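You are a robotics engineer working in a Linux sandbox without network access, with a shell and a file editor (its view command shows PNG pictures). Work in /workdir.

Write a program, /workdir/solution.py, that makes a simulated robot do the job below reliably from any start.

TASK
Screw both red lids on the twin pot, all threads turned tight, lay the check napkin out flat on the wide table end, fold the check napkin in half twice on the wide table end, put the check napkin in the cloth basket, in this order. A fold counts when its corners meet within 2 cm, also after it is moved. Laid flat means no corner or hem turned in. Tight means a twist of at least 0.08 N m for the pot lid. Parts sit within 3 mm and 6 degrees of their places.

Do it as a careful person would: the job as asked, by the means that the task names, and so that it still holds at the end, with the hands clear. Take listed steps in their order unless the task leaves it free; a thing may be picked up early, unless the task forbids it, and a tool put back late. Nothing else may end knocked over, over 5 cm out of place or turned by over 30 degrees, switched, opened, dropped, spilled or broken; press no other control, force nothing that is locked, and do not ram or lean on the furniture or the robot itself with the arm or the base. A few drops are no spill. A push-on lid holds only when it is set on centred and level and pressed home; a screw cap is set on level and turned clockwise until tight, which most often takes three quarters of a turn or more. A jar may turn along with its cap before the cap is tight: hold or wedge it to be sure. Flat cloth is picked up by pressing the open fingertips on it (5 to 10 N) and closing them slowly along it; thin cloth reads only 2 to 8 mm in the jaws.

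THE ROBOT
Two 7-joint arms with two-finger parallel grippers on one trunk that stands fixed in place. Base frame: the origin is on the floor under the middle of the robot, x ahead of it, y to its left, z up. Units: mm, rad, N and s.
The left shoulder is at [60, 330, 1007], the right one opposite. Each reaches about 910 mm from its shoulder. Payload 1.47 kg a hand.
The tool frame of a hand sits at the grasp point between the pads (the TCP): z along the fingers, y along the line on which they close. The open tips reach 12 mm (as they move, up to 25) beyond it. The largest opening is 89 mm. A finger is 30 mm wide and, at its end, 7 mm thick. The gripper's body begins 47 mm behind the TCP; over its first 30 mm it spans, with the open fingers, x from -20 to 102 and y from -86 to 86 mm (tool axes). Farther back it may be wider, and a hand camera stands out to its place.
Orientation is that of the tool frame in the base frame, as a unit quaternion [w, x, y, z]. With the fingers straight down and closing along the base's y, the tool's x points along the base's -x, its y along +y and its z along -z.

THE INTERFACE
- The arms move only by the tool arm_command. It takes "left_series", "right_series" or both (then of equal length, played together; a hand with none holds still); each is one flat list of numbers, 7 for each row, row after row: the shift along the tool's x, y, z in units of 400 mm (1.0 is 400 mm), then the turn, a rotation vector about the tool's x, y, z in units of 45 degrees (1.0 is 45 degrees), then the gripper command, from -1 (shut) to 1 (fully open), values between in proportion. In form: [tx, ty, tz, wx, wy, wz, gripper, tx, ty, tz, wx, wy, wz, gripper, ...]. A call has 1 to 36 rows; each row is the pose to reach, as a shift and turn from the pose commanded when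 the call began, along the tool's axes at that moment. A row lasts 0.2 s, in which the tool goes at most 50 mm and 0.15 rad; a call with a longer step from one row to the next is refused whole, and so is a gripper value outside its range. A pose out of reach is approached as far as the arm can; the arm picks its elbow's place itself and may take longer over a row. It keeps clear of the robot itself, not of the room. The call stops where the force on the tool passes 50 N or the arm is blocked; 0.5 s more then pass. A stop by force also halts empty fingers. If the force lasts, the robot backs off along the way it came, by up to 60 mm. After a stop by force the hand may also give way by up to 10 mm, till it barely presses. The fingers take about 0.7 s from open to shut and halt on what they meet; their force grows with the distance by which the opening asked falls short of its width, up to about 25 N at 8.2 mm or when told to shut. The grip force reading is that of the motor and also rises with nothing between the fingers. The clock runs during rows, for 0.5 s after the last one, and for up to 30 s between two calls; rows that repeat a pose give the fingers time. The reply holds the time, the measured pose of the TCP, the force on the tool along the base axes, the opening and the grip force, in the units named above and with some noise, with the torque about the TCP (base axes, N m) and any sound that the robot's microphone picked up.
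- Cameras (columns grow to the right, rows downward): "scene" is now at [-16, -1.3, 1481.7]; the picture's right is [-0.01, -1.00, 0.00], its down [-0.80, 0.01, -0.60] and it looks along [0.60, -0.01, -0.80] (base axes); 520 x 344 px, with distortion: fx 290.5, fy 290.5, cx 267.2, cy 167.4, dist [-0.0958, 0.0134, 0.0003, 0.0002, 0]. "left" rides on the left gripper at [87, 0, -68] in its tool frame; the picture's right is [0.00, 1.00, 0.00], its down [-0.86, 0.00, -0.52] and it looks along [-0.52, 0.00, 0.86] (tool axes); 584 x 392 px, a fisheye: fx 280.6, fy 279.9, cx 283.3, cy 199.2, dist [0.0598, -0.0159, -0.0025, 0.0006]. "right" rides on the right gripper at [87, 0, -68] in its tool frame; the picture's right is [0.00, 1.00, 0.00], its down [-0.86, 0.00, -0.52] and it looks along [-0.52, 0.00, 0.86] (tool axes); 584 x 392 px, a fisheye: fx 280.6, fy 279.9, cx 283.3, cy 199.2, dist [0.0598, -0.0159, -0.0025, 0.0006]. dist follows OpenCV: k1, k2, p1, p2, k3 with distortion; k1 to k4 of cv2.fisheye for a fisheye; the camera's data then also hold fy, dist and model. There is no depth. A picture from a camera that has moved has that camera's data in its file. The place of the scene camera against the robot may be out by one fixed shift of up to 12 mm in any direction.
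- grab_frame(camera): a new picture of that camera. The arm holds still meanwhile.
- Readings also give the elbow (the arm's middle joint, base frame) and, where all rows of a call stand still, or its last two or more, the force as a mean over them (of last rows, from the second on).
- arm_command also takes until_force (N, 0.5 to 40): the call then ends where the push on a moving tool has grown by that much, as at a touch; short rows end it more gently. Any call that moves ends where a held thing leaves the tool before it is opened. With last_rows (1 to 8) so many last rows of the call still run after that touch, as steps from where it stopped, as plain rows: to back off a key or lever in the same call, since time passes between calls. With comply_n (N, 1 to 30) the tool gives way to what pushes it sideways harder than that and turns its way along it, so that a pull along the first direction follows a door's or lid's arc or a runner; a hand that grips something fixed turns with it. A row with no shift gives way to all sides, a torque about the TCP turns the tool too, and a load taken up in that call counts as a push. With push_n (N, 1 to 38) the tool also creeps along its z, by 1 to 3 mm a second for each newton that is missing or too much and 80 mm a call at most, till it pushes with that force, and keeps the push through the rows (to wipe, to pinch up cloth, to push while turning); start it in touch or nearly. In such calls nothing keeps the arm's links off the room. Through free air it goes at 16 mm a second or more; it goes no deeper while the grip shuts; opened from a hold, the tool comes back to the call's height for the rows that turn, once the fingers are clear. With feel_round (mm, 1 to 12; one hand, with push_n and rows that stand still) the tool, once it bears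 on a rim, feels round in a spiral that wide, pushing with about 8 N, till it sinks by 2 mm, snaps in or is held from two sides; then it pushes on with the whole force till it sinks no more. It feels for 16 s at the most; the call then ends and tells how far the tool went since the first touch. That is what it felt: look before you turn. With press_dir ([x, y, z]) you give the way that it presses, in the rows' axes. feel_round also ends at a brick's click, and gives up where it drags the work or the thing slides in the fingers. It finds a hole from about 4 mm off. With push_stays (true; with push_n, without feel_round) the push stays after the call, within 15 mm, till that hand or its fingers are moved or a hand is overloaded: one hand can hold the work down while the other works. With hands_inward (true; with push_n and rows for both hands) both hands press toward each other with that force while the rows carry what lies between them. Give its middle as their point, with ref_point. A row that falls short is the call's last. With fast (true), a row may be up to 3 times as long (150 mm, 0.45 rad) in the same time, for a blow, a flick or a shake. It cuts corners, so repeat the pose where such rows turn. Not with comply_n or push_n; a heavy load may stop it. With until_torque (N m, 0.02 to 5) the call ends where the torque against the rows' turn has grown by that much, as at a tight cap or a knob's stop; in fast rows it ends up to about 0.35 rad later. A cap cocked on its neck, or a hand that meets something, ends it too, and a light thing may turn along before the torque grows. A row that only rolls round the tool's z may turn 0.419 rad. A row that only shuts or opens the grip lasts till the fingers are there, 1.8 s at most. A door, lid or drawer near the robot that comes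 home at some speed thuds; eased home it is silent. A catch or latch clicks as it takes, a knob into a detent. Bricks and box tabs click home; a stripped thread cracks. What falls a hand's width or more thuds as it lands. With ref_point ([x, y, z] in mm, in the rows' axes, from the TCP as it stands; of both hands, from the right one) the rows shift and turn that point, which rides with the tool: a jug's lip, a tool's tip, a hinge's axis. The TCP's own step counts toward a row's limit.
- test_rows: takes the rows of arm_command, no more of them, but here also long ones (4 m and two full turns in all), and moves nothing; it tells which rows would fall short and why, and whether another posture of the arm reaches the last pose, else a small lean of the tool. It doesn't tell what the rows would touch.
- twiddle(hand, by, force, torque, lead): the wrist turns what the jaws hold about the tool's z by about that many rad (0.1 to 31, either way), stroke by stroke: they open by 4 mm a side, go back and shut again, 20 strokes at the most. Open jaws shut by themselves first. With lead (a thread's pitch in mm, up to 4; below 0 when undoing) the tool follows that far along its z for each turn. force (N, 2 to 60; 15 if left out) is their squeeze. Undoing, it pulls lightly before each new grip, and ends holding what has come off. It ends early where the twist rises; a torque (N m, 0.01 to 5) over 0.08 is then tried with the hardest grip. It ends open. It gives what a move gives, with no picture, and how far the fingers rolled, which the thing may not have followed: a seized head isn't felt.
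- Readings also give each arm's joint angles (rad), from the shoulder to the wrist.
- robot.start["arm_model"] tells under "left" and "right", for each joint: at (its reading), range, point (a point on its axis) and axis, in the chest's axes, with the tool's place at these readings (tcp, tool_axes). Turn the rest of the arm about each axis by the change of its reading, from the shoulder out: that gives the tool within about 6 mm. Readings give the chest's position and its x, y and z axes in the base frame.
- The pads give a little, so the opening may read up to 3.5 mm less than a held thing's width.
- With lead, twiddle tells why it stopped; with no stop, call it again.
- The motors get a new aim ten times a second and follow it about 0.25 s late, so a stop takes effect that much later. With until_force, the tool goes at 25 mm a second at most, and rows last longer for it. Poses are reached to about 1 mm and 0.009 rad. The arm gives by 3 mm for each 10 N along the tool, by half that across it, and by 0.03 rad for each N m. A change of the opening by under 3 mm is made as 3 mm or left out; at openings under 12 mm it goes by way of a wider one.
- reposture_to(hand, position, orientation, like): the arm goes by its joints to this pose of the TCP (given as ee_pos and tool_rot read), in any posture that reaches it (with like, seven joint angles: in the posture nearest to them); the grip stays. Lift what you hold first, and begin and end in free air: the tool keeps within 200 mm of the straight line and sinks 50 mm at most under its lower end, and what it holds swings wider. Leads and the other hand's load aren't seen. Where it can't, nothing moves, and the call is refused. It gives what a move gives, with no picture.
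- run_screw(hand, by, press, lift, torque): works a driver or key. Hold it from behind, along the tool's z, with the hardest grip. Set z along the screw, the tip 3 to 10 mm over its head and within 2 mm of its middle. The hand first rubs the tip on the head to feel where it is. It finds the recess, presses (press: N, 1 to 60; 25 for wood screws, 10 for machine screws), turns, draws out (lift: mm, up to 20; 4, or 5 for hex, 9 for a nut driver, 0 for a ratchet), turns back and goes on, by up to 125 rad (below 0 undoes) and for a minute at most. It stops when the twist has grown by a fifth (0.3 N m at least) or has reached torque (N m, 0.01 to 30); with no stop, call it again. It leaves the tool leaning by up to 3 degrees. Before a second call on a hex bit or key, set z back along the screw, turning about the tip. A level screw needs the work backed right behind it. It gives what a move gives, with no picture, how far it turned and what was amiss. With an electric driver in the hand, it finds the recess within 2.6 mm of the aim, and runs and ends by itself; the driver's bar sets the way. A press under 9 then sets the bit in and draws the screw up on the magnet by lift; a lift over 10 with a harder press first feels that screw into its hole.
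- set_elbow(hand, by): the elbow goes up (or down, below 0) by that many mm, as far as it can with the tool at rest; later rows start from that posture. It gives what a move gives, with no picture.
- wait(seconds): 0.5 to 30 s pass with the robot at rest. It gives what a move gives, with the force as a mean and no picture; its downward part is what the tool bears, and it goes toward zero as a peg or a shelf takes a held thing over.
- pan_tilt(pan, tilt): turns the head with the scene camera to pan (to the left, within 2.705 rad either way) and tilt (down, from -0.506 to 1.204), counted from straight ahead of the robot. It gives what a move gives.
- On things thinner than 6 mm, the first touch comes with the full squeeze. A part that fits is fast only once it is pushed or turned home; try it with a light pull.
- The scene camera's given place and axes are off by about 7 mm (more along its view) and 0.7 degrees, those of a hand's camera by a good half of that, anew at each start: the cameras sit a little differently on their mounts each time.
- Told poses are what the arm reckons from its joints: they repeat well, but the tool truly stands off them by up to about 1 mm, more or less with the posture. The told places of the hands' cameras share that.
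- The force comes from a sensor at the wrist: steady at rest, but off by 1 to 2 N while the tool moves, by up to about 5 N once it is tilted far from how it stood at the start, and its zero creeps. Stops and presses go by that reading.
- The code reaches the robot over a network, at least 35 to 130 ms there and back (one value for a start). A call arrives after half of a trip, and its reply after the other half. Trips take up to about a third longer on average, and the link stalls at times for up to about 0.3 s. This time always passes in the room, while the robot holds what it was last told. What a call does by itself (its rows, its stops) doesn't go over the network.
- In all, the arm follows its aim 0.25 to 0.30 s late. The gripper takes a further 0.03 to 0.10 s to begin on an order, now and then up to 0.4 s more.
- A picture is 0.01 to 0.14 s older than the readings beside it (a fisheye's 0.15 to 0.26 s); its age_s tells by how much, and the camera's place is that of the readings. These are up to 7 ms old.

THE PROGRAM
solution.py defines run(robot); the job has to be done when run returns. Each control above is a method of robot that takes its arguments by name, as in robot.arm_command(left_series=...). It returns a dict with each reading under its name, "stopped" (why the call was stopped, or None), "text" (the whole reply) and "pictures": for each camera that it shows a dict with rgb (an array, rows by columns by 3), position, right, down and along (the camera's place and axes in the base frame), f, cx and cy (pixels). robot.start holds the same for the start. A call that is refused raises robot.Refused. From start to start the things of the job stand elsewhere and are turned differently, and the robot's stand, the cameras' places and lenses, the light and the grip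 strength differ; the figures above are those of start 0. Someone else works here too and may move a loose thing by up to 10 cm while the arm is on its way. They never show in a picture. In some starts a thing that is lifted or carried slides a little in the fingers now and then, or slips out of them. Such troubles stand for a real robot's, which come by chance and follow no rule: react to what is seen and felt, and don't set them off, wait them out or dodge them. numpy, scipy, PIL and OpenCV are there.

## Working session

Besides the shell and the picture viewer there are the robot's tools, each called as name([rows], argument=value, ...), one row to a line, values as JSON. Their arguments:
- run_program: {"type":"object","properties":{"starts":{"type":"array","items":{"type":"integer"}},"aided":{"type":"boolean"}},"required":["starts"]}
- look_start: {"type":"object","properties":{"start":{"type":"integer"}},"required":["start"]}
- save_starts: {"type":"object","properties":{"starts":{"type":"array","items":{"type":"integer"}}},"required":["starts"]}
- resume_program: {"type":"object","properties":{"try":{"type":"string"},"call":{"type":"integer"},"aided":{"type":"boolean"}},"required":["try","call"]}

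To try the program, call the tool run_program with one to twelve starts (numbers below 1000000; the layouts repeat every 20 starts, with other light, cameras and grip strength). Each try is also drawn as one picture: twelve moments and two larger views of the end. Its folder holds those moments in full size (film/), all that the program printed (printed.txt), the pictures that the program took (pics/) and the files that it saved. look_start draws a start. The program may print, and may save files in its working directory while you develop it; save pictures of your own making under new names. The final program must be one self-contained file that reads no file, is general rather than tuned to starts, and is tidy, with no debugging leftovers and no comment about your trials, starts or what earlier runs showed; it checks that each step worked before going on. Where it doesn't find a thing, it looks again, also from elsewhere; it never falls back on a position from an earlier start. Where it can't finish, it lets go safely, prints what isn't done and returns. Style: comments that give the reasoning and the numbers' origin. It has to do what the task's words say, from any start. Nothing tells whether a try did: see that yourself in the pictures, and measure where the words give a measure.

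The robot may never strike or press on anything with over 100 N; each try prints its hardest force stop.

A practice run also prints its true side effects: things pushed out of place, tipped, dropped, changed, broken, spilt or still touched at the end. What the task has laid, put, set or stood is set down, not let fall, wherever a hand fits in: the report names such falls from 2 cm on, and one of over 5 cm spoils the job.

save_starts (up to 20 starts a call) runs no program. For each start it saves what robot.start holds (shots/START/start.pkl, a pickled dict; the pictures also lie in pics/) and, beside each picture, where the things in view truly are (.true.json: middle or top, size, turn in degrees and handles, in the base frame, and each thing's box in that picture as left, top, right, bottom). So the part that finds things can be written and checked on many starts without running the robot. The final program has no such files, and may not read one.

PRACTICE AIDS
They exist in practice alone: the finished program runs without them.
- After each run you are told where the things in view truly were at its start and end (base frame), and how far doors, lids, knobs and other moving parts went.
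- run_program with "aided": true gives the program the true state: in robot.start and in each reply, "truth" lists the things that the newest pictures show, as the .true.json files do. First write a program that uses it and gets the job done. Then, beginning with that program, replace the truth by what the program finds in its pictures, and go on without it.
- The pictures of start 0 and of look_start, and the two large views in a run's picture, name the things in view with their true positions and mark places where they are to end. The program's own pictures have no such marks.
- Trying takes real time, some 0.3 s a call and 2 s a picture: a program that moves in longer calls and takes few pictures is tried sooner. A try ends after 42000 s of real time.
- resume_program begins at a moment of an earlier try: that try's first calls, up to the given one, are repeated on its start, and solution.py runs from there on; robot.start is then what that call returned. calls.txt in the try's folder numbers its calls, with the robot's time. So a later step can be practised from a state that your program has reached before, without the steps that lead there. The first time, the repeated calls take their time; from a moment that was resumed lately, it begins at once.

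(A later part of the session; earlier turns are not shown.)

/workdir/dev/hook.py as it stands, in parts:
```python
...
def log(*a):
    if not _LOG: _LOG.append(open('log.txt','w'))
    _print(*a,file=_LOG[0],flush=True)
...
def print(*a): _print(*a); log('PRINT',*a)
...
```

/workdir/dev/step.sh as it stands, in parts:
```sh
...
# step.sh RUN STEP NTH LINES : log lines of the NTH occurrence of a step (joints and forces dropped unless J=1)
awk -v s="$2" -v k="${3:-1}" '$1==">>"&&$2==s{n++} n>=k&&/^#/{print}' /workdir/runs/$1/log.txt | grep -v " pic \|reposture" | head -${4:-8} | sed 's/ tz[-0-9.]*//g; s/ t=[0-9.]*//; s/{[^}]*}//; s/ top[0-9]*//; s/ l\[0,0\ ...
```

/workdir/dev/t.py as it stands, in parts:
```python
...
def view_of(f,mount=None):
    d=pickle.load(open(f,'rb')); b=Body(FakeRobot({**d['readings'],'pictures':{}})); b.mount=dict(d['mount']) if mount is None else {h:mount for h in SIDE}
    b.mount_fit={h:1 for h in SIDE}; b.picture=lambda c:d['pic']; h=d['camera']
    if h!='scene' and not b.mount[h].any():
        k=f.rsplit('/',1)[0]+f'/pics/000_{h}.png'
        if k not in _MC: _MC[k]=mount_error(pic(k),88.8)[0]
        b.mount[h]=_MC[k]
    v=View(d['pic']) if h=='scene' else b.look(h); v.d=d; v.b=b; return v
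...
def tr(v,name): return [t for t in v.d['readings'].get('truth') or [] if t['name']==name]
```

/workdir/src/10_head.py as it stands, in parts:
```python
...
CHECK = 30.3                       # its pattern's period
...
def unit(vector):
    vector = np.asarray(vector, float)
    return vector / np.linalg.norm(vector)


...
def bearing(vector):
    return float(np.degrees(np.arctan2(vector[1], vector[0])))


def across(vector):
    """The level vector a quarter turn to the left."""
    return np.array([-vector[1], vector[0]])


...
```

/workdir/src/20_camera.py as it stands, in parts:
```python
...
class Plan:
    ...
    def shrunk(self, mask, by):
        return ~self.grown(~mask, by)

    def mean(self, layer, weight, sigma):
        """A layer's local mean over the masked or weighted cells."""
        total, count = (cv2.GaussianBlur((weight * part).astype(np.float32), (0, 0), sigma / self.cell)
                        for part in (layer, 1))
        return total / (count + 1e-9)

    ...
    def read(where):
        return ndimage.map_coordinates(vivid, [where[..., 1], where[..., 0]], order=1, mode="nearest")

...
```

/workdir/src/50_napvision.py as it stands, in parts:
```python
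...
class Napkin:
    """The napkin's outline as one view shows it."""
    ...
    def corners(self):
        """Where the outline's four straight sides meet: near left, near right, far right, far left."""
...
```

View /tmp/m.png

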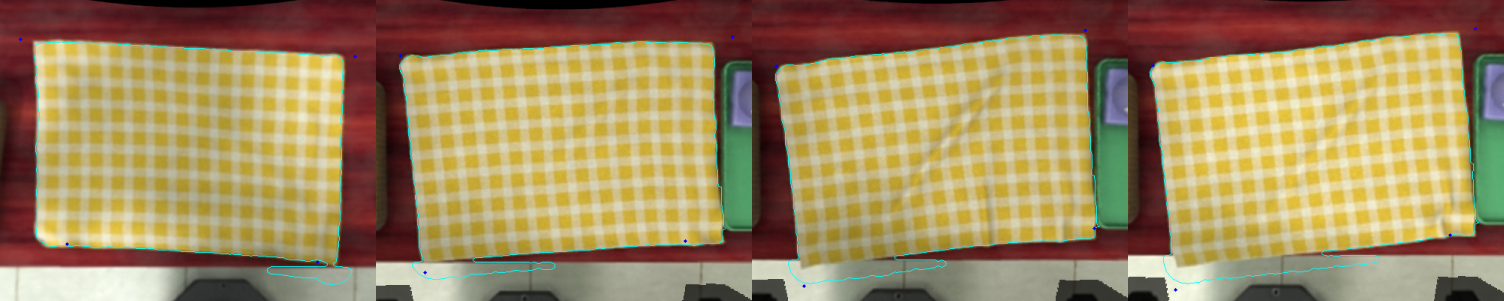

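```bash
cd /workdir; g(){ awk -v a=$2 -v b=$3 '/^#/{n=substr($1,2)+0} n>=a&&n<=b' runs/056_start$1/log.txt | grep -v " pic " | sed 's/ t=[0-9.]*//; s/ j=\[[^]]*\]//g; s/ l\[0,0\]//g; s/ e[0-2]\.[0-9]//g; s/stopped in row/STOP/; s/(the readings.*one//;s/  */ /g' | awk '{ i=index($0,"|"); if(i){ t=substr($0,i); if(t==last) $0=substr($0,1,i-1); last=t }; print }' | cut -c1-230; }; echo 60; g 60 33 39; echo 64; g 64 4 13; echo 67; g 67 35 46; echo 62; g 62 38 68 | grep -v "tz0.0[0-4] {'push"
```

```text
60
#34 R[504,-256,91] y270 op71.9 F[0.2,-0.3,0.2] tz-0.01 | pot[604,-281,759]-99/0 lid[505,-222,731]-98/0 lid[598,-322,790]-99/0
home [ 504.3 -220.6 738. ]
#36 R[504,-220,90] y270 op71.9 F[0.1,-0.4,0.0] tz-0.01 
#37 R[504.1,-220.9,5.8] y270 op71.9 F[0.2,-0.4,0.1] tz0.0 {'until_force': 8} | pot[604,-281,759]-99/0 lid[505,-287,731]-100/0 lid[598,-322,790]-99/0
#38 R[504.2,-221.0,6.0] y270 op0.0 F[0.1,-0.4,0.3] tz0.01 
PRINT lids: the lid is not in the fingers
#39 R[504.2,-221.0,6.0] y270 op67.9 F[0.2,-0.3,0.3] tz0.0 
64
#4 R[475,-231,206] y270 l[0,8] op88.8 F[-0.4,-0.2,0.2] tz-0.01 | pot[580,-205,759]-86/0 lid[472,-168,731]-86/0 lid[479,-258,731]-86/0
#6 R[478,-290,92] y270 op72.0 F[0.0,0.1,0.1] tz0.0 
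home [ 478.5 -255.4 738. ]
#8 R[478,-255,90] y270 op72.0 F[0.3,0.0,-0.2] tz0.0 
#9 R[482.0,-255.5,9.2] y270 e5.1 op73.2 F[0.8,-0.6,5.7] tz-0.01 {'until_force': 8} | pot[580,-205,759]-86/0 lid[472,-168,731]-86/0 lid[500,-236,731]-87/0
#10 R[480,-255,17] y270 e8.2 op0.0 F[-1.3,0.0,2.1] tz0.0 STOP 1 (right hand): the force on the tool passed its limit at 50 N 
PRINT lids: STOP 1 (right hand): the force on the tool passed its limit at 50 N 
#11 R[481,-255,17] y270 op68.4 F[-0.3,-0.1,-0.1] tz0.0 | pot[580,-205,759]-86/0 lid[472,-168,731]-86/0 lid[499,-235,731]-85/0
#12 R[480,-255,91] y270 op68.4 F[0.0,-0.4,0.2] tz0.01 
#13 R[502,-206,256] y180 l[8,0] op88.8 F[-0.2,0.0,-0.1] tz0.0 
67
#35 R[585,-298,91] y270 op72.0 F[-0.2,0.2,-0.2] tz0.02 | pot[692,-312,759]-92/0 lid[586,-265,731]-90/0 lid[691,-353,790]-92/0
home [ 585.5 -262.5 738. ]
#37 R[585,-262,91] y270 op72.0 F[0.0,0.3,-0.3] tz0.01 
#38 R[586.1,-263.2,5.9] y270 op72.0 F[-0.2,0.1,0.1] tz0.01 {'until_force': 8} | pot[692,-312,759]-92/0 lid[570,-349,731]-96/0 lid[691,-353,790]-92/0
#39 R[585.9,-262.7,5.9] y270 op0.0 F[0.0,0.2,-0.1] tz0.0 
PRINT lids: the lid is not in the fingers
#40 R[586.0,-262.8,5.9] y270 op68.0 F[0.1,0.2,-0.2] tz0.0 
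#41 R[585,-263,90] y270 op68.0 F[0.5,0.2,-0.7] tz0.0 
#42 R[623,-301,256] y180 l[8,0] op88.8 F[0.0,0.2,-0.1] tz0.0 
PRINT lids: the pot is not in view
#44 R[623,-301,256] y180 l[8,0] op88.8 F[-0.1,0.3,-0.1] tz-0.01 
#45 R[623,-301,256] y180 l[8,0] op88.8 F[-0.1,0.4,-0.1] tz-0.01 
#46 R[629,-288,226] y100 l[1,-8] op88.8 F[-0.1,0.3,-0.3] tz-0.01 
62
#40 R[536,-279,66] y169 l[1,0] op58.0 F[-0.2,0.1,1.1] tz-0.05 {'push_n': 9, 'until_torque': 0.05} ASKED | pot[541,-239,759]-95/0 lid[439,-185,731]-95/0 lid[537,-280,790]-78/0
#41 R[536,-279,66] y166 l[1,0] op58.0 F[-4.9,-0.5,10.6] tz0.09 {'push_n': 9} | pot[541,-239,759]-95/0 lid[439,-185,731]-95/0 lid[538,-280,790]-80/0
#42 R[536,-279,66] y163 l[1,0] op58.0 F[-3.8,-0.3,8.7] tz0.11 {'push_n': 9} | pot[541,-239,759]-95/0 lid[439,-185,731]-95/0 lid[538,-280,790]-84/0
#43 R[536,-279,66] y160 l[1,0] op58.0 F[-3.9,-0.6,8.5] tz0.13 {'push_n': 9} | pot[542,-239,759]-95/0 lid[439,-185,731]-95/0 lid[538,-280,790]-86/0
#44 R[536,-279,66] y157 l[1,0] op58.0 F[-1.6,-0.7,7.8] tz0.15 {'push_n': 9} | pot[542,-239,759]-95/0 lid[439,-185,731]-95/0 lid[538,-280,790]-90/0
#45 R[536,-279,66] y154 l[1,0] op58.0 F[-2.5,-0.1,9.8] tz0.14 {'push_n': 9} | pot[542,-239,759]-95/0 lid[439,-184,731]-95/0 lid[538,-280,790]-93/0
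#46 R[537,-279,65] y151 l[1,0] op58.0 F[-2.6,0.0,10.1] tz0.16 {'push_n': 9} | pot[542,-239,759]-95/0 lid[439,-184,731]-95/0 lid[538,-280,790]-95/0
#47 R[538,-279,65] y149 l[1,0] op58.0 F[-1.1,-0.8,8.7] tz0.53 {'push_n': 9} | pot[544,-239,759]-97/0 lid[439,-184,731]-95/0 lid[539,-280,790]-97/0
#48 R[538,-279,65] y149 l[1,0] op68.0 F[-0.2,-0.1,0.0] tz0.0 
#49 R[536,-279,87] y147 l[1,0] e4.7 op68.0 F[-0.2,-0.3,-0.1] tz0.01 
#50 R[475,-245,206] y270 l[0,8] op87.6 F[0.1,-0.1,-0.2] tz0.0 
#52 R[438,-216,91] y270 op72.4 F[-0.2,-0.2,0.0] tz0.0 
home [ 438. -182.4 738. ]
#54 R[439,-182,92] y270 op72.4 F[-0.1,-0.1,0.0] tz0.0 
#55 R[437.3,-182.8,4.7] y270 op72.4 F[-0.2,-0.1,0.1] tz0.0 {'until_force': 8} 
#56 R[437.3,-182.8,4.9] y270 op57.6 F[-0.3,-0.1,0.0] tz0.01 | pot[544,-239,759]-97/0 lid[438,-184,731]-95/0 lid[539,-280,790]-97/0
#57 R[438,-183,91] y270 op57.6 F[-0.3,0.0,-0.2] tz0.0 | pot[544,-239,759]-97/0 lid[439,-185,817]-95/1 lid[539,-280,790]-97/0
#58 R[548,-247,91] y270 op57.6 F[-0.3,0.0,-0.2] tz0.0 | pot[544,-239,759]-97/0 lid[549,-250,820]-94/0 lid[539,-280,790]-97/0
home [ 548. -196.3]
#60 R[548,-196,91] y270 op57.6 F[-0.3,0.0,-0.3] tz0.0 | pot[544,-239,759]-97/0 lid[549,-198,820]-94/1 lid[539,-280,790]-97/0
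edge -3.6
#62 R[440,-225,91] y270 op57.6 F[0.0,0.1,0.0] tz0.0 | pot[544,-239,759]-97/0 lid[441,-227,820]-94/1 lid[539,-280,790]-97/0
#63 R[439.1,-224.8,2.8] y270 op57.6 F[0.0,-0.2,0.0] tz0.0 {'until_force': 4} | pot[544,-239,759]-97/0 lid[440,-226,732]-94/1 lid[539,-280,790]-97/0
PRINT lids: the lid has slid in the fingers
#64 R[439.0,-224.8,2.8] y270 op67.6 F[-0.1,-0.2,0.1] tz0.0 | pot[544,-239,759]-97/0 lid[440,-227,731]-94/0 lid[539,-280,790]-97/0
#65 R[439,-225,91] y270 op67.6 F[-0.3,-0.1,0.0] tz0.0 
#66 R[458,-221,256] y180 l[8,0] op87.6 F[0.1,0.0,0.2] tz0.0 
#68 R[440,-261,91] y270 op71.6 F[-0.2,0.0,-0.2] tz0.0 
```

```bash
cd /workdir; cat > dev/fan.py <<'P'
exec(open('/workdir/dev/t.py').read())
import re,sys
def phase(n,place,along):
    p=n.plan; d=p.xy-place
    w=np.exp(-(d@along)**2/(2*24**2)-(d@across(along))**2/(2*12**2))*p.shrunk(n.mask,4)
    sw=w*(p.blueness-p.mean(p.blueness,n.mask,14))
    return (sw*np.exp(2j*np.pi*(d@along)/CHECK)).sum()
for f in sorted(glob.glob('/workdir/runs/'+sys.argv[1]+'/log.txt')):
    L=open(f).read().split('\n')
    for i,l in enumerate(L):
        if l.startswith('>> fold_crosswise'):
            pics=[re.match(r'#(\d+) pic (\w+)',x) for x in L[:i]]; pics=[m for m in pics if m][-2:]
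            mv=[x for x in L[i:i+14] if re.match(r'#\d+ t=\S+ [LR]\[',x)]
            if len(mv)<7 or 'short' in mv[1] or len(pics)<2: continue
            tips=lambda x:np.array([eval(m) for m in re.findall(r'[LR](\[[^]]*\]) y',x)])[:,:2]
            cor=lambda x:np.array(eval(re.search(r'\| (\[\[.*\]\])',x)[1]),float)
            vs=[view_of(f[:-7]+f'v{int(m[1]):03d}_{m[2]}.pkl') for m in pics]; t=tr(vs[1],'check napkin')[0]
            ns=[Napkin(v,t['centre'],(220,330)) for v in vs]; c=np.mean([n.corners() for n in ns],0)
            T=tips(mv[1]); T2=tips(mv[2]); own=cor(mv[0]); left=own[:,1]>own[:,1].mean()
            hang=cor(mv[4]); lay=cor(mv[6])
            ax=unit(c[0]+c[3]-c[1]-c[2]); mid=(c[2]+c[3]-c[0]-c[1])/2
            pat=[]; ph=[]
            for n in ns:
                cc=n.corners(); o=(cc.mean(0)-c.mean(0)); far=c.mean(0)+o-48*across(ax); near=c.mean(0)+o+48*across(ax)
                a,b=phase(n,far,ax),phase(n,near,ax); pat.append(np.angle(a/b)/2/np.pi*CHECK/96); ph.append(np.angle(a+b)/2/np.pi*CHECK)
            perp=bearing(ax)-90
            print(f.split('/')[-2][-2:],'pinch-perp %5.1f (after %5.1f) mid-perp %5.1f'%(bearing(T[0]-T[1])-perp,bearing(T2[0]-T2[1])-perp,bearing(mid)-perp),'pat-perp',np.degrees(pat).round(1),'white at',np.round(ph,1),
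              'fanhang %5.1f fanlay %5.1f'%(hang[left,0].mean()-hang[~left,0].mean(),lay[left,0].mean()-lay[~left,0].mean()),'dy',(lay[left,1].round()-lay[~left,1].mean()).round(),'pin off %.1f'%((T.mean(0)-c.mean(0))@ax),re.findall(r'op(\S+)',mv[3]))
P
python3 dev/fan.py '056_*'
```

```text
60 pinch-perp   1.7 (after  -1.0) mid-perp   0.5 pat-perp [0.7 0.7] white at [-5.9 -5.6] fanhang   5.5 fanlay   5.0 dy [6. 8.] pin off -0.8 ['6.7', '2.9', '764']
60 pinch-perp   1.3 (after  -0.2) mid-perp   1.2 pat-perp [ 0. -0.] white at [-5.5 -5.6] fanhang  -9.0 fanlay  -3.5 dy [-5. 11.] pin off -1.9 ['3.2', '2.9', '762']
62 pinch-perp   1.4 (after   0.5) mid-perp   1.7 pat-perp [-0.1 -0.2] white at [-5.9 -6.5] fanhang  -9.5 fanlay  -6.5 dy [-10.  12.] pin off -1.1 ['10.8', '2.9', '762']
64 pinch-perp  -2.3 (after  -2.3) mid-perp  -1.5 pat-perp [-0.3 -0.2] white at [-5.4 -7.6] fanhang   2.5 fanlay   2.0 dy [5. 7.] pin off -1.3 ['7.9', '2.9', '764']
67 pinch-perp   3.3 (after   0.3) mid-perp   1.3 pat-perp [-0.8 -0.7] white at [-7.  -8.4] fanhang  14.5 fanlay  12.0 dy [-6. 17.] pin off -1.2 ['9.6', '4.0', '762']
67 pinch-perp   2.1 (after   1.4) mid-perp   2.5 pat-perp [0.6 0.8] white at [-6.5 -7.8] fanhang  17.5 fanlay  16.0 dy [-4. 22.] pin off -2.2 ['3.2', '3.6', '762']
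69 pinch-perp   1.1 (after   0.4) mid-perp   0.9 pat-perp [0.5 0.4] white at [-5.1 -5.6] fanhang   3.0 fanlay   1.0 dy [12.  4.] pin off -0.5 ['3.2', '2.8', '763']
69 pinch-perp   0.1 (after  -0.3) mid-perp   0.3 pat-perp [-0.5 -0.8] white at [-6.  -6.5] fanhang  -6.5 fanlay -13.5 dy [10. 32.] pin off -1.4 ['9.7', '10.3', '754']
71 pinch-perp  -0.3 (after  -0.7) mid-perp   0.2 pat-perp [-0.2 -0. ] white at [-4.8 -7.4] fanhang  -8.0 fanlay  -6.0 dy [-5. 10.] pin off -1.4 ['8.5', '3.6', '763']
76 pinch-perp   0.4 (after  -0.1) mid-perp   0.3 pat-perp [ 0.  -0.2] white at [-6.  -6.1] fanhang -16.5 fanlay -17.0 dy [ 8. 15.] pin off -0.4 ['11.1', '9.7', '762']
76 pinch-perp  -0.4 (after  -1.1) mid-perp  -0.2 pat-perp [0.4 0.2] white at [-5.4 -5.7] fanhang  -3.5 fanlay  13.5 dy [31. 22.] pin off -0.9 ['9.7', '10.7', '757']
```

```bash
cd /workdir && ls && wc -l src/* && cat dev/build.sh
```

```text
dev
pics
runs
shots
solution.py
src
start0
   68 src/10_head.py
  188 src/20_camera.py
  251 src/30_body.py
   92 src/35_survey.py
  137 src/40_lidvision.py
  160 src/45_lids.py
  122 src/50_napvision.py
  314 src/60_spread.py
  108 src/70_fold.py
   67 src/80_basket.py
   66 src/90_main.py
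 1573 total
#!/bin/bash
cd /workdir; cat src/*.py "$@" > solution.py; python3 -m py_compile solution.py && rm -rf __pycache__
```

```bash
cd /workdir && cat src/10_head.py src/20_camera.py src/30_body.py
```

```text
"""Screw the lids on the twin pot, then spread, fold and put away the check napkin.

Lengths are mm, angles degrees unless named otherwise; places are in the base frame.
"""
from contextlib import suppress
from copy import copy
from dataclasses import dataclass, replace
from itertools import combinations, permutations

import cv2
import numpy as np
from scipy import ndimage
from scipy.optimize import least_squares
from scipy.spatial.transform import Rotation

# Sizes of the furniture and the things, as measured. Their places are always looked for.
TABLE_Z = 720.0                    # height of the table top
TABLE_DEPTH = 360.0                # of the wide table end, front to back
TRAY_FLOOR, TRAY_HEIGHT = 4.0, 12.0
LID_RADIUS, LID_HEIGHT = 29.0, 14.0
RIM_RADIUS = 24.4                  # middle of the thin rim of a pot's neck
RIM_Z = TABLE_Z + TRAY_FLOOR + 70.0
NECK_SPACING = 82.0
BASKET_SIZE, BASKET_HEIGHT, BASKET_FLOOR = np.array([260.0, 200.0]), 35.0, 4.0
LONG, SHORT = 410.0, 273.0         # the napkin's hems
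CHECK = 30.3                       # its pattern's period
DIAGONAL = float(np.hypot(LONG, SHORT))

# The robot.
SIDE = {"left": 1, "right": -1}    # sign of y on that hand's side
OTHER = {"left": "right", "right": "left"}
OPEN = 89.0
TIP = 25.0                         # shut fingertips lie this far past the TCP
FINGER_WIDTH, FINGER_THICKNESS = 30.0, 7.0


class Setback(Exception):
    """A step did not work; the caller looks again and retries."""


def unit(vector):
    vector = np.asarray(vector, float)
    return vector / np.linalg.norm(vector)


def heading(angle):
    """Level unit vector(s) at that angle from the base's x."""
    angle = np.radians(angle)
    return np.stack([np.cos(angle), np.sin(angle)], -1)


def bearing(vector):
    return float(np.degrees(np.arctan2(vector[1], vector[0])))


def across(vector):
    """The level vector a quarter turn to the left."""
    return np.array([-vector[1], vector[0]])


def distance(a, b):
    return float(np.linalg.norm(np.subtract(a, b)))


def above(place, height):
    """The point that high over the table top."""
    return np.array([place[0], place[1], TABLE_Z + height])


# ---------------------------------------------------------------- cameras

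# A hand camera's nominal mount in the tool frame: its place, and its right, down and along.
MOUNT_PLACE = np.array([87.0, 0.0, -68.0])
MOUNT_PITCH = 31.2
MOUNT_AXES = Rotation.from_euler("y", -MOUNT_PITCH, degrees=True).apply([[0, 1, 0], [-1, 0, 0], [0, 0, 1]])


class View:
    """A picture with its lens and the camera's place."""

    def __init__(self, picture, place=None, axes=None):
        self.rgb = picture["rgb"]
        self.place = np.array(picture["position"] if place is None else place, float)
        self.axes = np.array([picture[k] for k in ("right", "down", "along")] if axes is None else axes, float)
        self.focal = np.array([picture["f"], picture.get("fy", picture["f"])])
        self.centre = np.array([picture["cx"], picture["cy"]])
        self.dist = np.array(picture["dist"], float)
        self.fisheye = picture["model"] == "fisheye"
        # Pixels that show the room. The fisheye goes dark 310 px from its centre.
        rows, columns = np.indices(self.rgb.shape[:2])
        self.clear = (np.hypot(columns - self.centre[0], rows - self.centre[1]) < 310).astype(np.uint8)

    def project(self, points):
        x, y, z = np.moveaxis((np.asarray(points, float) - self.place) @ self.axes.T, -1, 0)
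        k = self.dist
        if self.fisheye:
            radius = np.hypot(x, y) + 1e-9
            angle = np.arctan2(radius, z)
            scale = angle * np.polyval([k[3], k[2], k[1], k[0], 1], angle ** 2) / radius
            u, v = x * scale, y * scale
        else:
            x, y = x / np.maximum(z, 1e-3), y / np.maximum(z, 1e-3)
            r2 = x * x + y * y
            scale = np.polyval([k[4], k[1], k[0], 1], r2)
            u = x * scale + 2 * k[2] * x * y + k[3] * (r2 + 2 * x * x)
            v = y * scale + 2 * k[3] * x * y + k[2] * (r2 + 2 * y * y)
        return np.stack([u, v], -1) * self.focal + self.centre

    def sample(self, points):
        """Colours at a 2-D array of points, and whether each of them is in sight."""
        pixels = np.clip(self.project(points), -1e4, 1e4).astype(np.float32)
        rgb = cv2.remap(self.rgb.astype(np.float32), pixels, None, cv2.INTER_LINEAR)
        return rgb, cv2.remap(self.clear, pixels, None, cv2.INTER_NEAREST) > 0

    def onto(self, points, z):
        """Where the sight lines through these points meet the level z."""
        rays = np.asarray(points, float) - self.place
        return (self.place + rays * (z - self.place[2]) / rays[..., 2:])[..., :2]

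    def turned(self, axes):
        """The same view in other axes, given as rows."""
        view = copy(self)
        view.place, view.axes = axes @ self.place, self.axes @ axes.T
        return view


def wall_axes(toward):
    """Up, left and back: in these axes a sheet that hangs across that direction lies level."""
    return np.array([[0, 0, 1], [*across(toward), 0], [*-toward, 0]])


class Plan:
    """A view redrawn from straight above, true to scale for things on the level z."""

    def __init__(self, view, centre, half, z, cell=1.0):
        self.view, self.z, self.cell = view, z, cell
        half = np.broadcast_to(half, 2)
        self.origin = np.asarray(centre[:2], float) - half
        self.xy = self.origin + cell * np.moveaxis(np.indices((2 * half / cell).astype(int) + 1), 0, -1)
        self.rgb, self.seen = view.sample(np.dstack([self.xy, np.full(self.xy.shape[:2], z)]))
        # Log ratios to green depend little on light and shade, and a camera's cast shifts them
        # by under 0.08. (redness, blueness): table (1.0, 0.1), tray (-0.7, -0.4), basket
        # (0.2, -0.4), napkin from white (0, -0.1) to yellow (0.15, -0.9). The 4 tames dark noise.
        logs = np.log(cv2.GaussianBlur(self.rgb, (0, 0), 0.8) + 4)
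        self.redness, self.blueness = logs[..., 0] - logs[..., 1], logs[..., 2] - logs[..., 1]

    def index(self, places):
        return (np.asarray(places, float) - self.origin) / self.cell

    def at(self, layer, places):
        """A layer's values at these places; zero off the plan."""
        return ndimage.map_coordinates(layer.astype(np.float32), np.moveaxis(self.index(places), -1, 0), order=1)

    def inside(self, polygon):
        """Mask of the convex hull of these places."""
        mask = np.zeros(self.seen.shape, np.uint8)
        hull = cv2.convexHull(np.round(self.index(polygon)[:, ::-1]).astype(np.int32))
        return cv2.fillConvexPoly(mask, hull, 1) > 0

    def disc(self, diameter):
        size = 2 * int(diameter / self.cell / 2) + 1
        return cv2.getStructuringElement(cv2.MORPH_ELLIPSE, (size, size))

    def opened(self, mask, diameter):
        return cv2.morphologyEx(mask.astype(np.uint8), cv2.MORPH_OPEN, self.disc(diameter)) > 0

    def closed(self, mask, diameter):
        return cv2.morphologyEx(mask.astype(np.uint8), cv2.MORPH_CLOSE, self.disc(diameter)) > 0

    def grown(self, mask, by):
        return cv2.dilate(mask.astype(np.uint8), self.disc(2 * by)) > 0

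    def shrunk(self, mask, by):
        return ~self.grown(~mask, by)

    def mean(self, layer, weight, sigma):
        """A layer's local mean over the masked or weighted cells."""
        total, count = (cv2.GaussianBlur((weight * part).astype(np.float32), (0, 0), sigma / self.cell)
                        for part in (layer, 1))
        return total / (count + 1e-9)

    def area(self, mask):
        return float(mask.sum()) * self.cell ** 2


def best_patch(mask, weight=None):
    """The connected part of a mask that holds the most weight (or area)."""
    labels, count = ndimage.label(mask)
    if not count:
        return mask
    return labels == 1 + np.argmax(ndimage.sum(mask if weight is None else weight, labels, range(1, count + 1)))


def mounted_view(picture, error):
    """A hand camera's view in the tool frame; error is its mount's shift (mm) and turn (rad)."""
    return View(picture, MOUNT_PLACE + error[:3], Rotation.from_rotvec(error[3:]).apply(MOUNT_AXES))


def finger_outline(opening):
    """Points on the open fingers' silhouette, the edges' directions and a point inside (tool frame).

    The four edges of a finger: its end, the end and the rear side of its pad, and its back."""
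    face = opening / 2 + 1.3       # the pad's rounded border lies this far behind its face
    edges = [((15, face + 2, 11), (15, face + 5, 11), 4),
             ((12, face + 0.25, 12), (-10, face + 0.25, 12), 10),
             ((-15, face - 0.15, 8), (-15, face - 0.15, -14), 10),
             ((15, face + 7.5, 10), (15, face + 7.5, -1), 7)]
    rows = [np.array([point, unit(np.subtract(end, start)), (0, face + 2, 0)]) * [1, side, 1]
            for side in (1, -1) for start, end, count in edges for point in np.linspace(start, end, count)]
    return np.moveaxis(np.array(rows), 1, 0)


def find_finger_edges(picture, opening, error, search):
    """Where the fingers' outline shows in a picture: pixels, outward normals and which are good."""
    view = mounted_view(picture, error)
    points, directions, inner = finger_outline(opening)
    pixels = view.project(points)
    normals = (view.project(points + directions) - pixels)[:, ::-1] * [1, -1]
    normals /= np.linalg.norm(normals, axis=1, keepdims=True)
    normals *= np.sign(((pixels - view.project(inner)) * normals).sum(1))[:, None]
    # The fingers are dark and grey; everything behind them is brighter or more colourful.
    rgb = view.rgb.astype(np.float32)
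    vivid = ndimage.gaussian_filter(np.sqrt(2 * rgb.max(2) - rgb.min(2)), 0.7)

    def read(where):
        return ndimage.map_coordinates(vivid, [where[..., 1], where[..., 0]], order=1, mode="nearest")

    shifts = np.moveaxis(np.indices((2 * search + 1,) * 2) - search, 0, -1).reshape(-1, 1, 2)
    for finger in (points[:, 1] > 0, points[:, 1] < 0):
        tried, out = pixels[finger] + shifts, normals[finger]
        score = np.clip(read(tried + 1.5 * out) - read(tried - 1.5 * out), -1, 2)
        score -= 0.15 * np.clip(read(tried - 3 * out) - 8, 0, 9)
        pixels[finger] = tried[score.sum(1).argmax()]
    offsets = np.arange(-3, 3.01, 0.1)
    lines = pixels[:, None] + offsets[:, None] * normals[:, None]
    rise = read(lines + 0.8 * normals[:, None]) ** 2 - read(lines - 0.8 * normals[:, None]) ** 2
    best = rise.argmax(1)
    good = (rise.max(1) > 12) & (best > 0) & (best < len(offsets) - 1)
    return lines[np.arange(len(best)), best], normals, good


def mount_error(picture, opening):
    """How a hand camera really sits, from its own open fingers, and what share of their outline fits.

    Mounts are off by some 4 mm and 0.4 degrees (the weak priors), too much for a lid on its neck."""
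    error, points = np.zeros(6), finger_outline(opening)[0]
    for search in (24, 0):
        pixels, normals, good = find_finger_edges(picture, opening, error, search)

        def misfit(guess):
            gaps = ((mounted_view(picture, guess).project(points) - pixels) * normals).sum(1)
            return np.concatenate([good * gaps, guess[:3] / 4, guess[3:] / 0.005])

        error = least_squares(misfit, error, loss="cauchy", f_scale=0.5 + search / 8,
                              x_scale=[1, 1, 1, 0.005, 0.005, 0.005]).x
    return error, np.mean(good & (np.abs(misfit(error)[:len(good)]) < 0.7))

# ---------------------------------------------------------------- the arms

FINGERS_DOWN = Rotation.from_euler("y", 180, degrees=True)
ROW_SHIFT, ROW_TURN, ROW_ROLL, CALL_ROWS = 45.0, 7.8, 22.0, 36    # a little under the interface's limits
WRIST_BEHIND, WRIST_ASIDE = 247.0, 76.0    # the wrist's centre from the TCP, by the arm model
WRIST_REACH = 625.0                        # the straight arm has 649; the rest keeps the elbow bent


@dataclass(frozen=True)
class Pose:
    """Where a hand's fingertips are, and how it is turned and opened.

    At yaw 180 the jaws close along y and the camera is on the far side; the last joint allows
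    about 175 degrees either way of the arm's bearing plus 180, so yaw isn't wrapped. lean is a
    level vector: how many degrees the fingers point that way off straight down."""
    tip: np.ndarray
    yaw: float = 180.0
    lean: tuple = (0.0, 0.0)
    opening: float = 0.0

    @property
    def rotation(self):
        swing = Rotation.from_rotvec([self.lean[1], -self.lean[0], 0], degrees=True)
        return swing * Rotation.from_euler("z", self.yaw, degrees=True) * FINGERS_DOWN

    @property
    def tcp(self):
        return self.tip - self.rotation.apply([0, 0, TIP])

    def shifted(self, by):
        return replace(self, tip=self.tip + by)

    def toward(self, goal, share):
        def mix(a, b):
            return np.add(a, share * np.subtract(b, a))
        return Pose(mix(self.tip, goal.tip), float(mix(self.yaw, goal.yaw)), mix(self.lean, goal.lean),
                    float(mix(self.opening, goal.opening)))


def drawn_back(opening):
    """By how much open fingertips fall short of TIP: they swing on links of 55 mm."""
    return 55 - np.sqrt(55 ** 2 - (opening / 2 - 9) ** 2)


def shoulder(hand):
    return np.array([60.0, 330.0 * SIDE[hand], 1007.0])


def parked(hand):
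    """To the side, out of the other hand's and the head's way."""
    return Pose(above((350, 440 * SIDE[hand]), 240), opening=OPEN)


def arm_bearing(hand, place):
    return bearing(np.subtract(place[:2], shoulder(hand)[:2]))


def within_reach(hand, pose):
    along = pose.rotation.apply([0, 0, 1])
    offset = pose.tcp - WRIST_BEHIND * along - shoulder(hand)
    aside = np.linalg.norm(np.cross(offset, along)) - WRIST_ASIDE
    return np.hypot(offset @ along, aside) <= WRIST_REACH


def leaning(hand, pose, direction=None):
    """The pose, leant along direction (else away from the shoulder) just enough to be reached."""
    direction = heading(arm_bearing(hand, pose.tip)) if direction is None else np.asarray(direction)
    for extra in range(0, 66, 2):
        leant = replace(pose, lean=np.add(pose.lean, extra * direction))
        if within_reach(hand, leant):
            return leant
    raise Setback("out of the arm's reach")


def jaw_yaw(closing, near):
    """Of the yaws at which the jaws close along that level vector, the one next to near."""
    yaw = bearing(closing) - 90
    return yaw + 180 * round((near - yaw) / 180)


class Body:
    """The robot in terms of fingertip poses, with its latest readings."""

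    def __init__(self, robot):
        self.robot = robot
        self.readings = dict(robot.start)
        self.asked = {hand: min(self.opening(hand), OPEN) for hand in SIDE}
        self.mount = {hand: np.zeros(6) for hand in SIDE}
        self.mount_fit = {hand: 0.0 for hand in SIDE}
        for hand in SIDE:
            if hand in robot.start["pictures"]:
                self.calibrate(hand, robot.start["pictures"][hand])

    def opening(self, hand):
        return self.readings[hand + "_opening"]

    def force(self, hand):
        return np.array(self.readings[hand + "_ft_force"])

    def twist(self, hand):
        """Torque that resists a clockwise turn about the vertical, N m."""
        return self.readings[hand + "_ft_torque"][2]

    def pose(self, hand):
        w, *xyz = self.readings[hand + "_tool_rot"]
        rotation = Rotation.from_quat([*xyz, w])
        along = rotation.apply([0, 0, 1])
        level = max(np.hypot(*along[:2]), 1e-9)
        lean = along[:2] / level * np.degrees(np.arctan2(level, -along[2]))
        tip = np.array(self.readings[hand + "_ee_pos"]) + TIP * along
        yaw = np.degrees((Pose(tip, 0.0, lean).rotation.inv() * rotation).as_rotvec() @ [0, 0, -1])
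        # The last joint tells which full turn the yaw is in.
        rough = arm_bearing(hand, tip) + 180 + SIDE[hand] * np.degrees(self.readings[hand + "_joint angles"][6])
        return Pose(tip, yaw + 360 * round((rough - yaw) / 360), lean, self.asked[hand])

    def move(self, paths, step=ROW_SHIFT, rows=1, rest=0, **options):
        """Take each hand through its list of poses, in step with the other.

        A leg has at least rows rows of at most step mm; rest rows then stand still. Returns whether
        a stop asked for in options came; any other stop is a Setback."""
        last = {hand: self.pose(hand) for hand in paths}
        series = {hand: [] for hand in paths}
        for leg in zip(*paths.values()):
            goals = dict(zip(paths, leg))
            count = max(rows, *(self.rows_needed(last[hand], goals[hand], step) for hand in paths))
            for hand in paths:
                series[hand] += [last[hand].toward(goals[hand], (i + 1) / count) for i in range(count)]
            last = goals
        for hand in paths:
            series[hand] += [last[hand]] * rest
        for first in range(0, len(next(iter(series.values()))), CALL_ROWS):
            parts = {hand: poses[first:first + CALL_ROWS] for hand, poses in series.items()}
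            stopped = self.send(parts, options)
            if stopped and "asked" in stopped:
                return True
            if stopped:
                raise Setback(stopped)
        return False

    @staticmethod
    def rows_needed(start, goal, step):
        shift, tilt = distance(start.tip, goal.tip), distance(start.lean, goal.lean)
        only_rolls = shift == 0 and tilt == 0
        turn = (abs(goal.yaw - start.yaw) + tilt) / (ROW_ROLL if only_rolls else ROW_TURN)
        return int(np.ceil(max(shift / step, turn)))

    def send(self, series, options):
        """One call of arm_command, its rows counted from where the tools stand."""
        arguments = {}
        for hand, poses in series.items():
            start = self.pose(hand)
            back = start.rotation.inv()
            rows = [[*back.apply(pose.tcp - start.tcp) / 400, *(back * pose.rotation).as_rotvec() / (np.pi / 4),
                     np.clip(2 * pose.opening / OPEN - 1, -1, 1)] for pose in poses]
            arguments[hand + "_series"] = np.round(rows, 6).ravel().tolist()
        try:
            reply = self.robot.arm_command(**arguments, **options)
        except self.robot.Refused as refusal:
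            raise Setback(str(refusal)) from refusal
        self.readings.update(reply)
        self.asked.update({hand: poses[-1].opening for hand, poses in series.items()})
        if "out of reach" in reply["text"] and not reply["stopped"] and any(
                distance(self.pose(hand).tip, poses[-1].tip) > 12 for hand, poses in series.items()):
            for hand in series:
                self.straighten(hand)
            return "the arm fell short"
        return reply["stopped"]

    def go(self, hand, *poses, **how):
        return self.move({hand: poses}, **how)

    def grip(self, hands, opening, **how):
        """Change the opening where the hands stand."""
        self.move({hand: [replace(self.pose(hand), opening=opening)] for hand in hands}, **how)

    def way_to(self, hand, goal):
        """Straight up from the table first, then on to the goal."""
        pose = self.pose(hand)
        return [leaning(hand, replace(pose, tip=above(pose.tip, max(pose.tip[2] - TABLE_Z, 110)))), goal]

    def park(self, *hands):
        paths = {hand: self.way_to(hand, parked(hand)) for hand in hands
                 if distance(self.pose(hand).tip, parked(hand).tip) > 20 or self.opening(hand) < OPEN - 2}
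        if paths:
            self.move(paths)
        for hand in hands:
            self.straighten(hand)

    def straighten(self, hand):
        """Bring the elbow back over the line from shoulder to hand; the hand must be in free air.

        Row by row the elbow wanders sideways, till the first joint would meet its end."""
        joints, pose = self.readings[hand + "_joint angles"], self.pose(hand)
        if abs(joints[2]) > 0.7:
            turn = arm_bearing(hand, pose.tip)
            first, last = SIDE[hand] * np.radians([-turn, pose.yaw - turn - 180])
            with suppress(self.robot.Refused):
                self.readings.update(self.robot.reposture_to(
                    hand=hand, position=self.readings[hand + "_ee_pos"], orientation=self.readings[hand + "_tool_rot"],
                    like=[float(first), 0.2, 0.0, joints[3], 0.0, 1.2, float(last)]))

    def picture(self, camera):
        return self.robot.grab_frame(camera=camera)["pictures"][camera]

    def calibrate(self, hand, picture):
        """Keep the best fit of the camera's mount; a finger before a dark ground fits badly."""
        if self.mount_fit[hand] < 0.9 and self.opening(hand) > OPEN - 2:
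            error, fit = mount_error(picture, self.opening(hand))
            if fit > max(self.mount_fit[hand], 0.5):
                self.mount[hand], self.mount_fit[hand] = error, fit

    def look(self, hand):
        """The hand camera's view, placed by the calibrated mount, with the fingers masked out."""
        picture = self.picture(hand)
        self.calibrate(hand, picture)
        local = mounted_view(picture, self.mount[hand])
        tool = View(picture).axes.T @ MOUNT_AXES
        view = View(picture, self.readings[hand + "_ee_pos"] + tool @ local.place, local.axes @ tool.T)
        half = self.opening(hand) / 2
        end = TIP + 1 - drawn_back(2 * half)
        for side in (1, -1):
            corners = [(x, side * (half + y), z) for x in (-18, 18)
                       for y, z in ((-1, end), (11, end), (17, end - 16), (-1, -45), (50, -45))]
            cv2.fillConvexPoly(view.clear, cv2.convexHull(local.project(corners).astype(np.int32)), 0)
        return view

    def viewpoint(self, hand, target, height, yaw=180.0, lean=0.0):
        """A pose whose camera is that high over the target and has it in the picture's clear part.

        The fingers hide what lies over 11 degrees below the optical axis, so the target goes 12 above."""
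        for extra in range(0, 60, 4):
            pose = Pose(np.zeros(3), yaw, lean * -heading(yaw) + extra * heading(arm_bearing(hand, target)), OPEN)
            sight = pose.rotation.apply(Rotation.from_euler("y", 12 - MOUNT_PITCH, degrees=True).apply([0, 0, 1]))
            camera = target + sight * height / sight[2]
            pose = pose.shifted(camera - pose.tcp - pose.rotation.apply(MOUNT_PLACE))
            if within_reach(hand, pose):
                return pose
        raise Setback("no viewpoint within reach")

    def look_at(self, hand, target, height, yaw=180.0, lean=0.0, alone=False):
        """A view of the target from a viewpoint; if alone, the other hand parks meanwhile."""
        paths = {hand: self.way_to(hand, self.viewpoint(hand, target, height, yaw, lean))}
        if alone:
            paths[OTHER[hand]] = self.way_to(OTHER[hand], parked(OTHER[hand]))
        # Two rows of rest: the arm lags 0.3 s and the picture another 0.25 s.
        self.move(paths, rest=2)
        view = self.look(hand)
        for moved in paths:
            self.straighten(moved)
        return view
```

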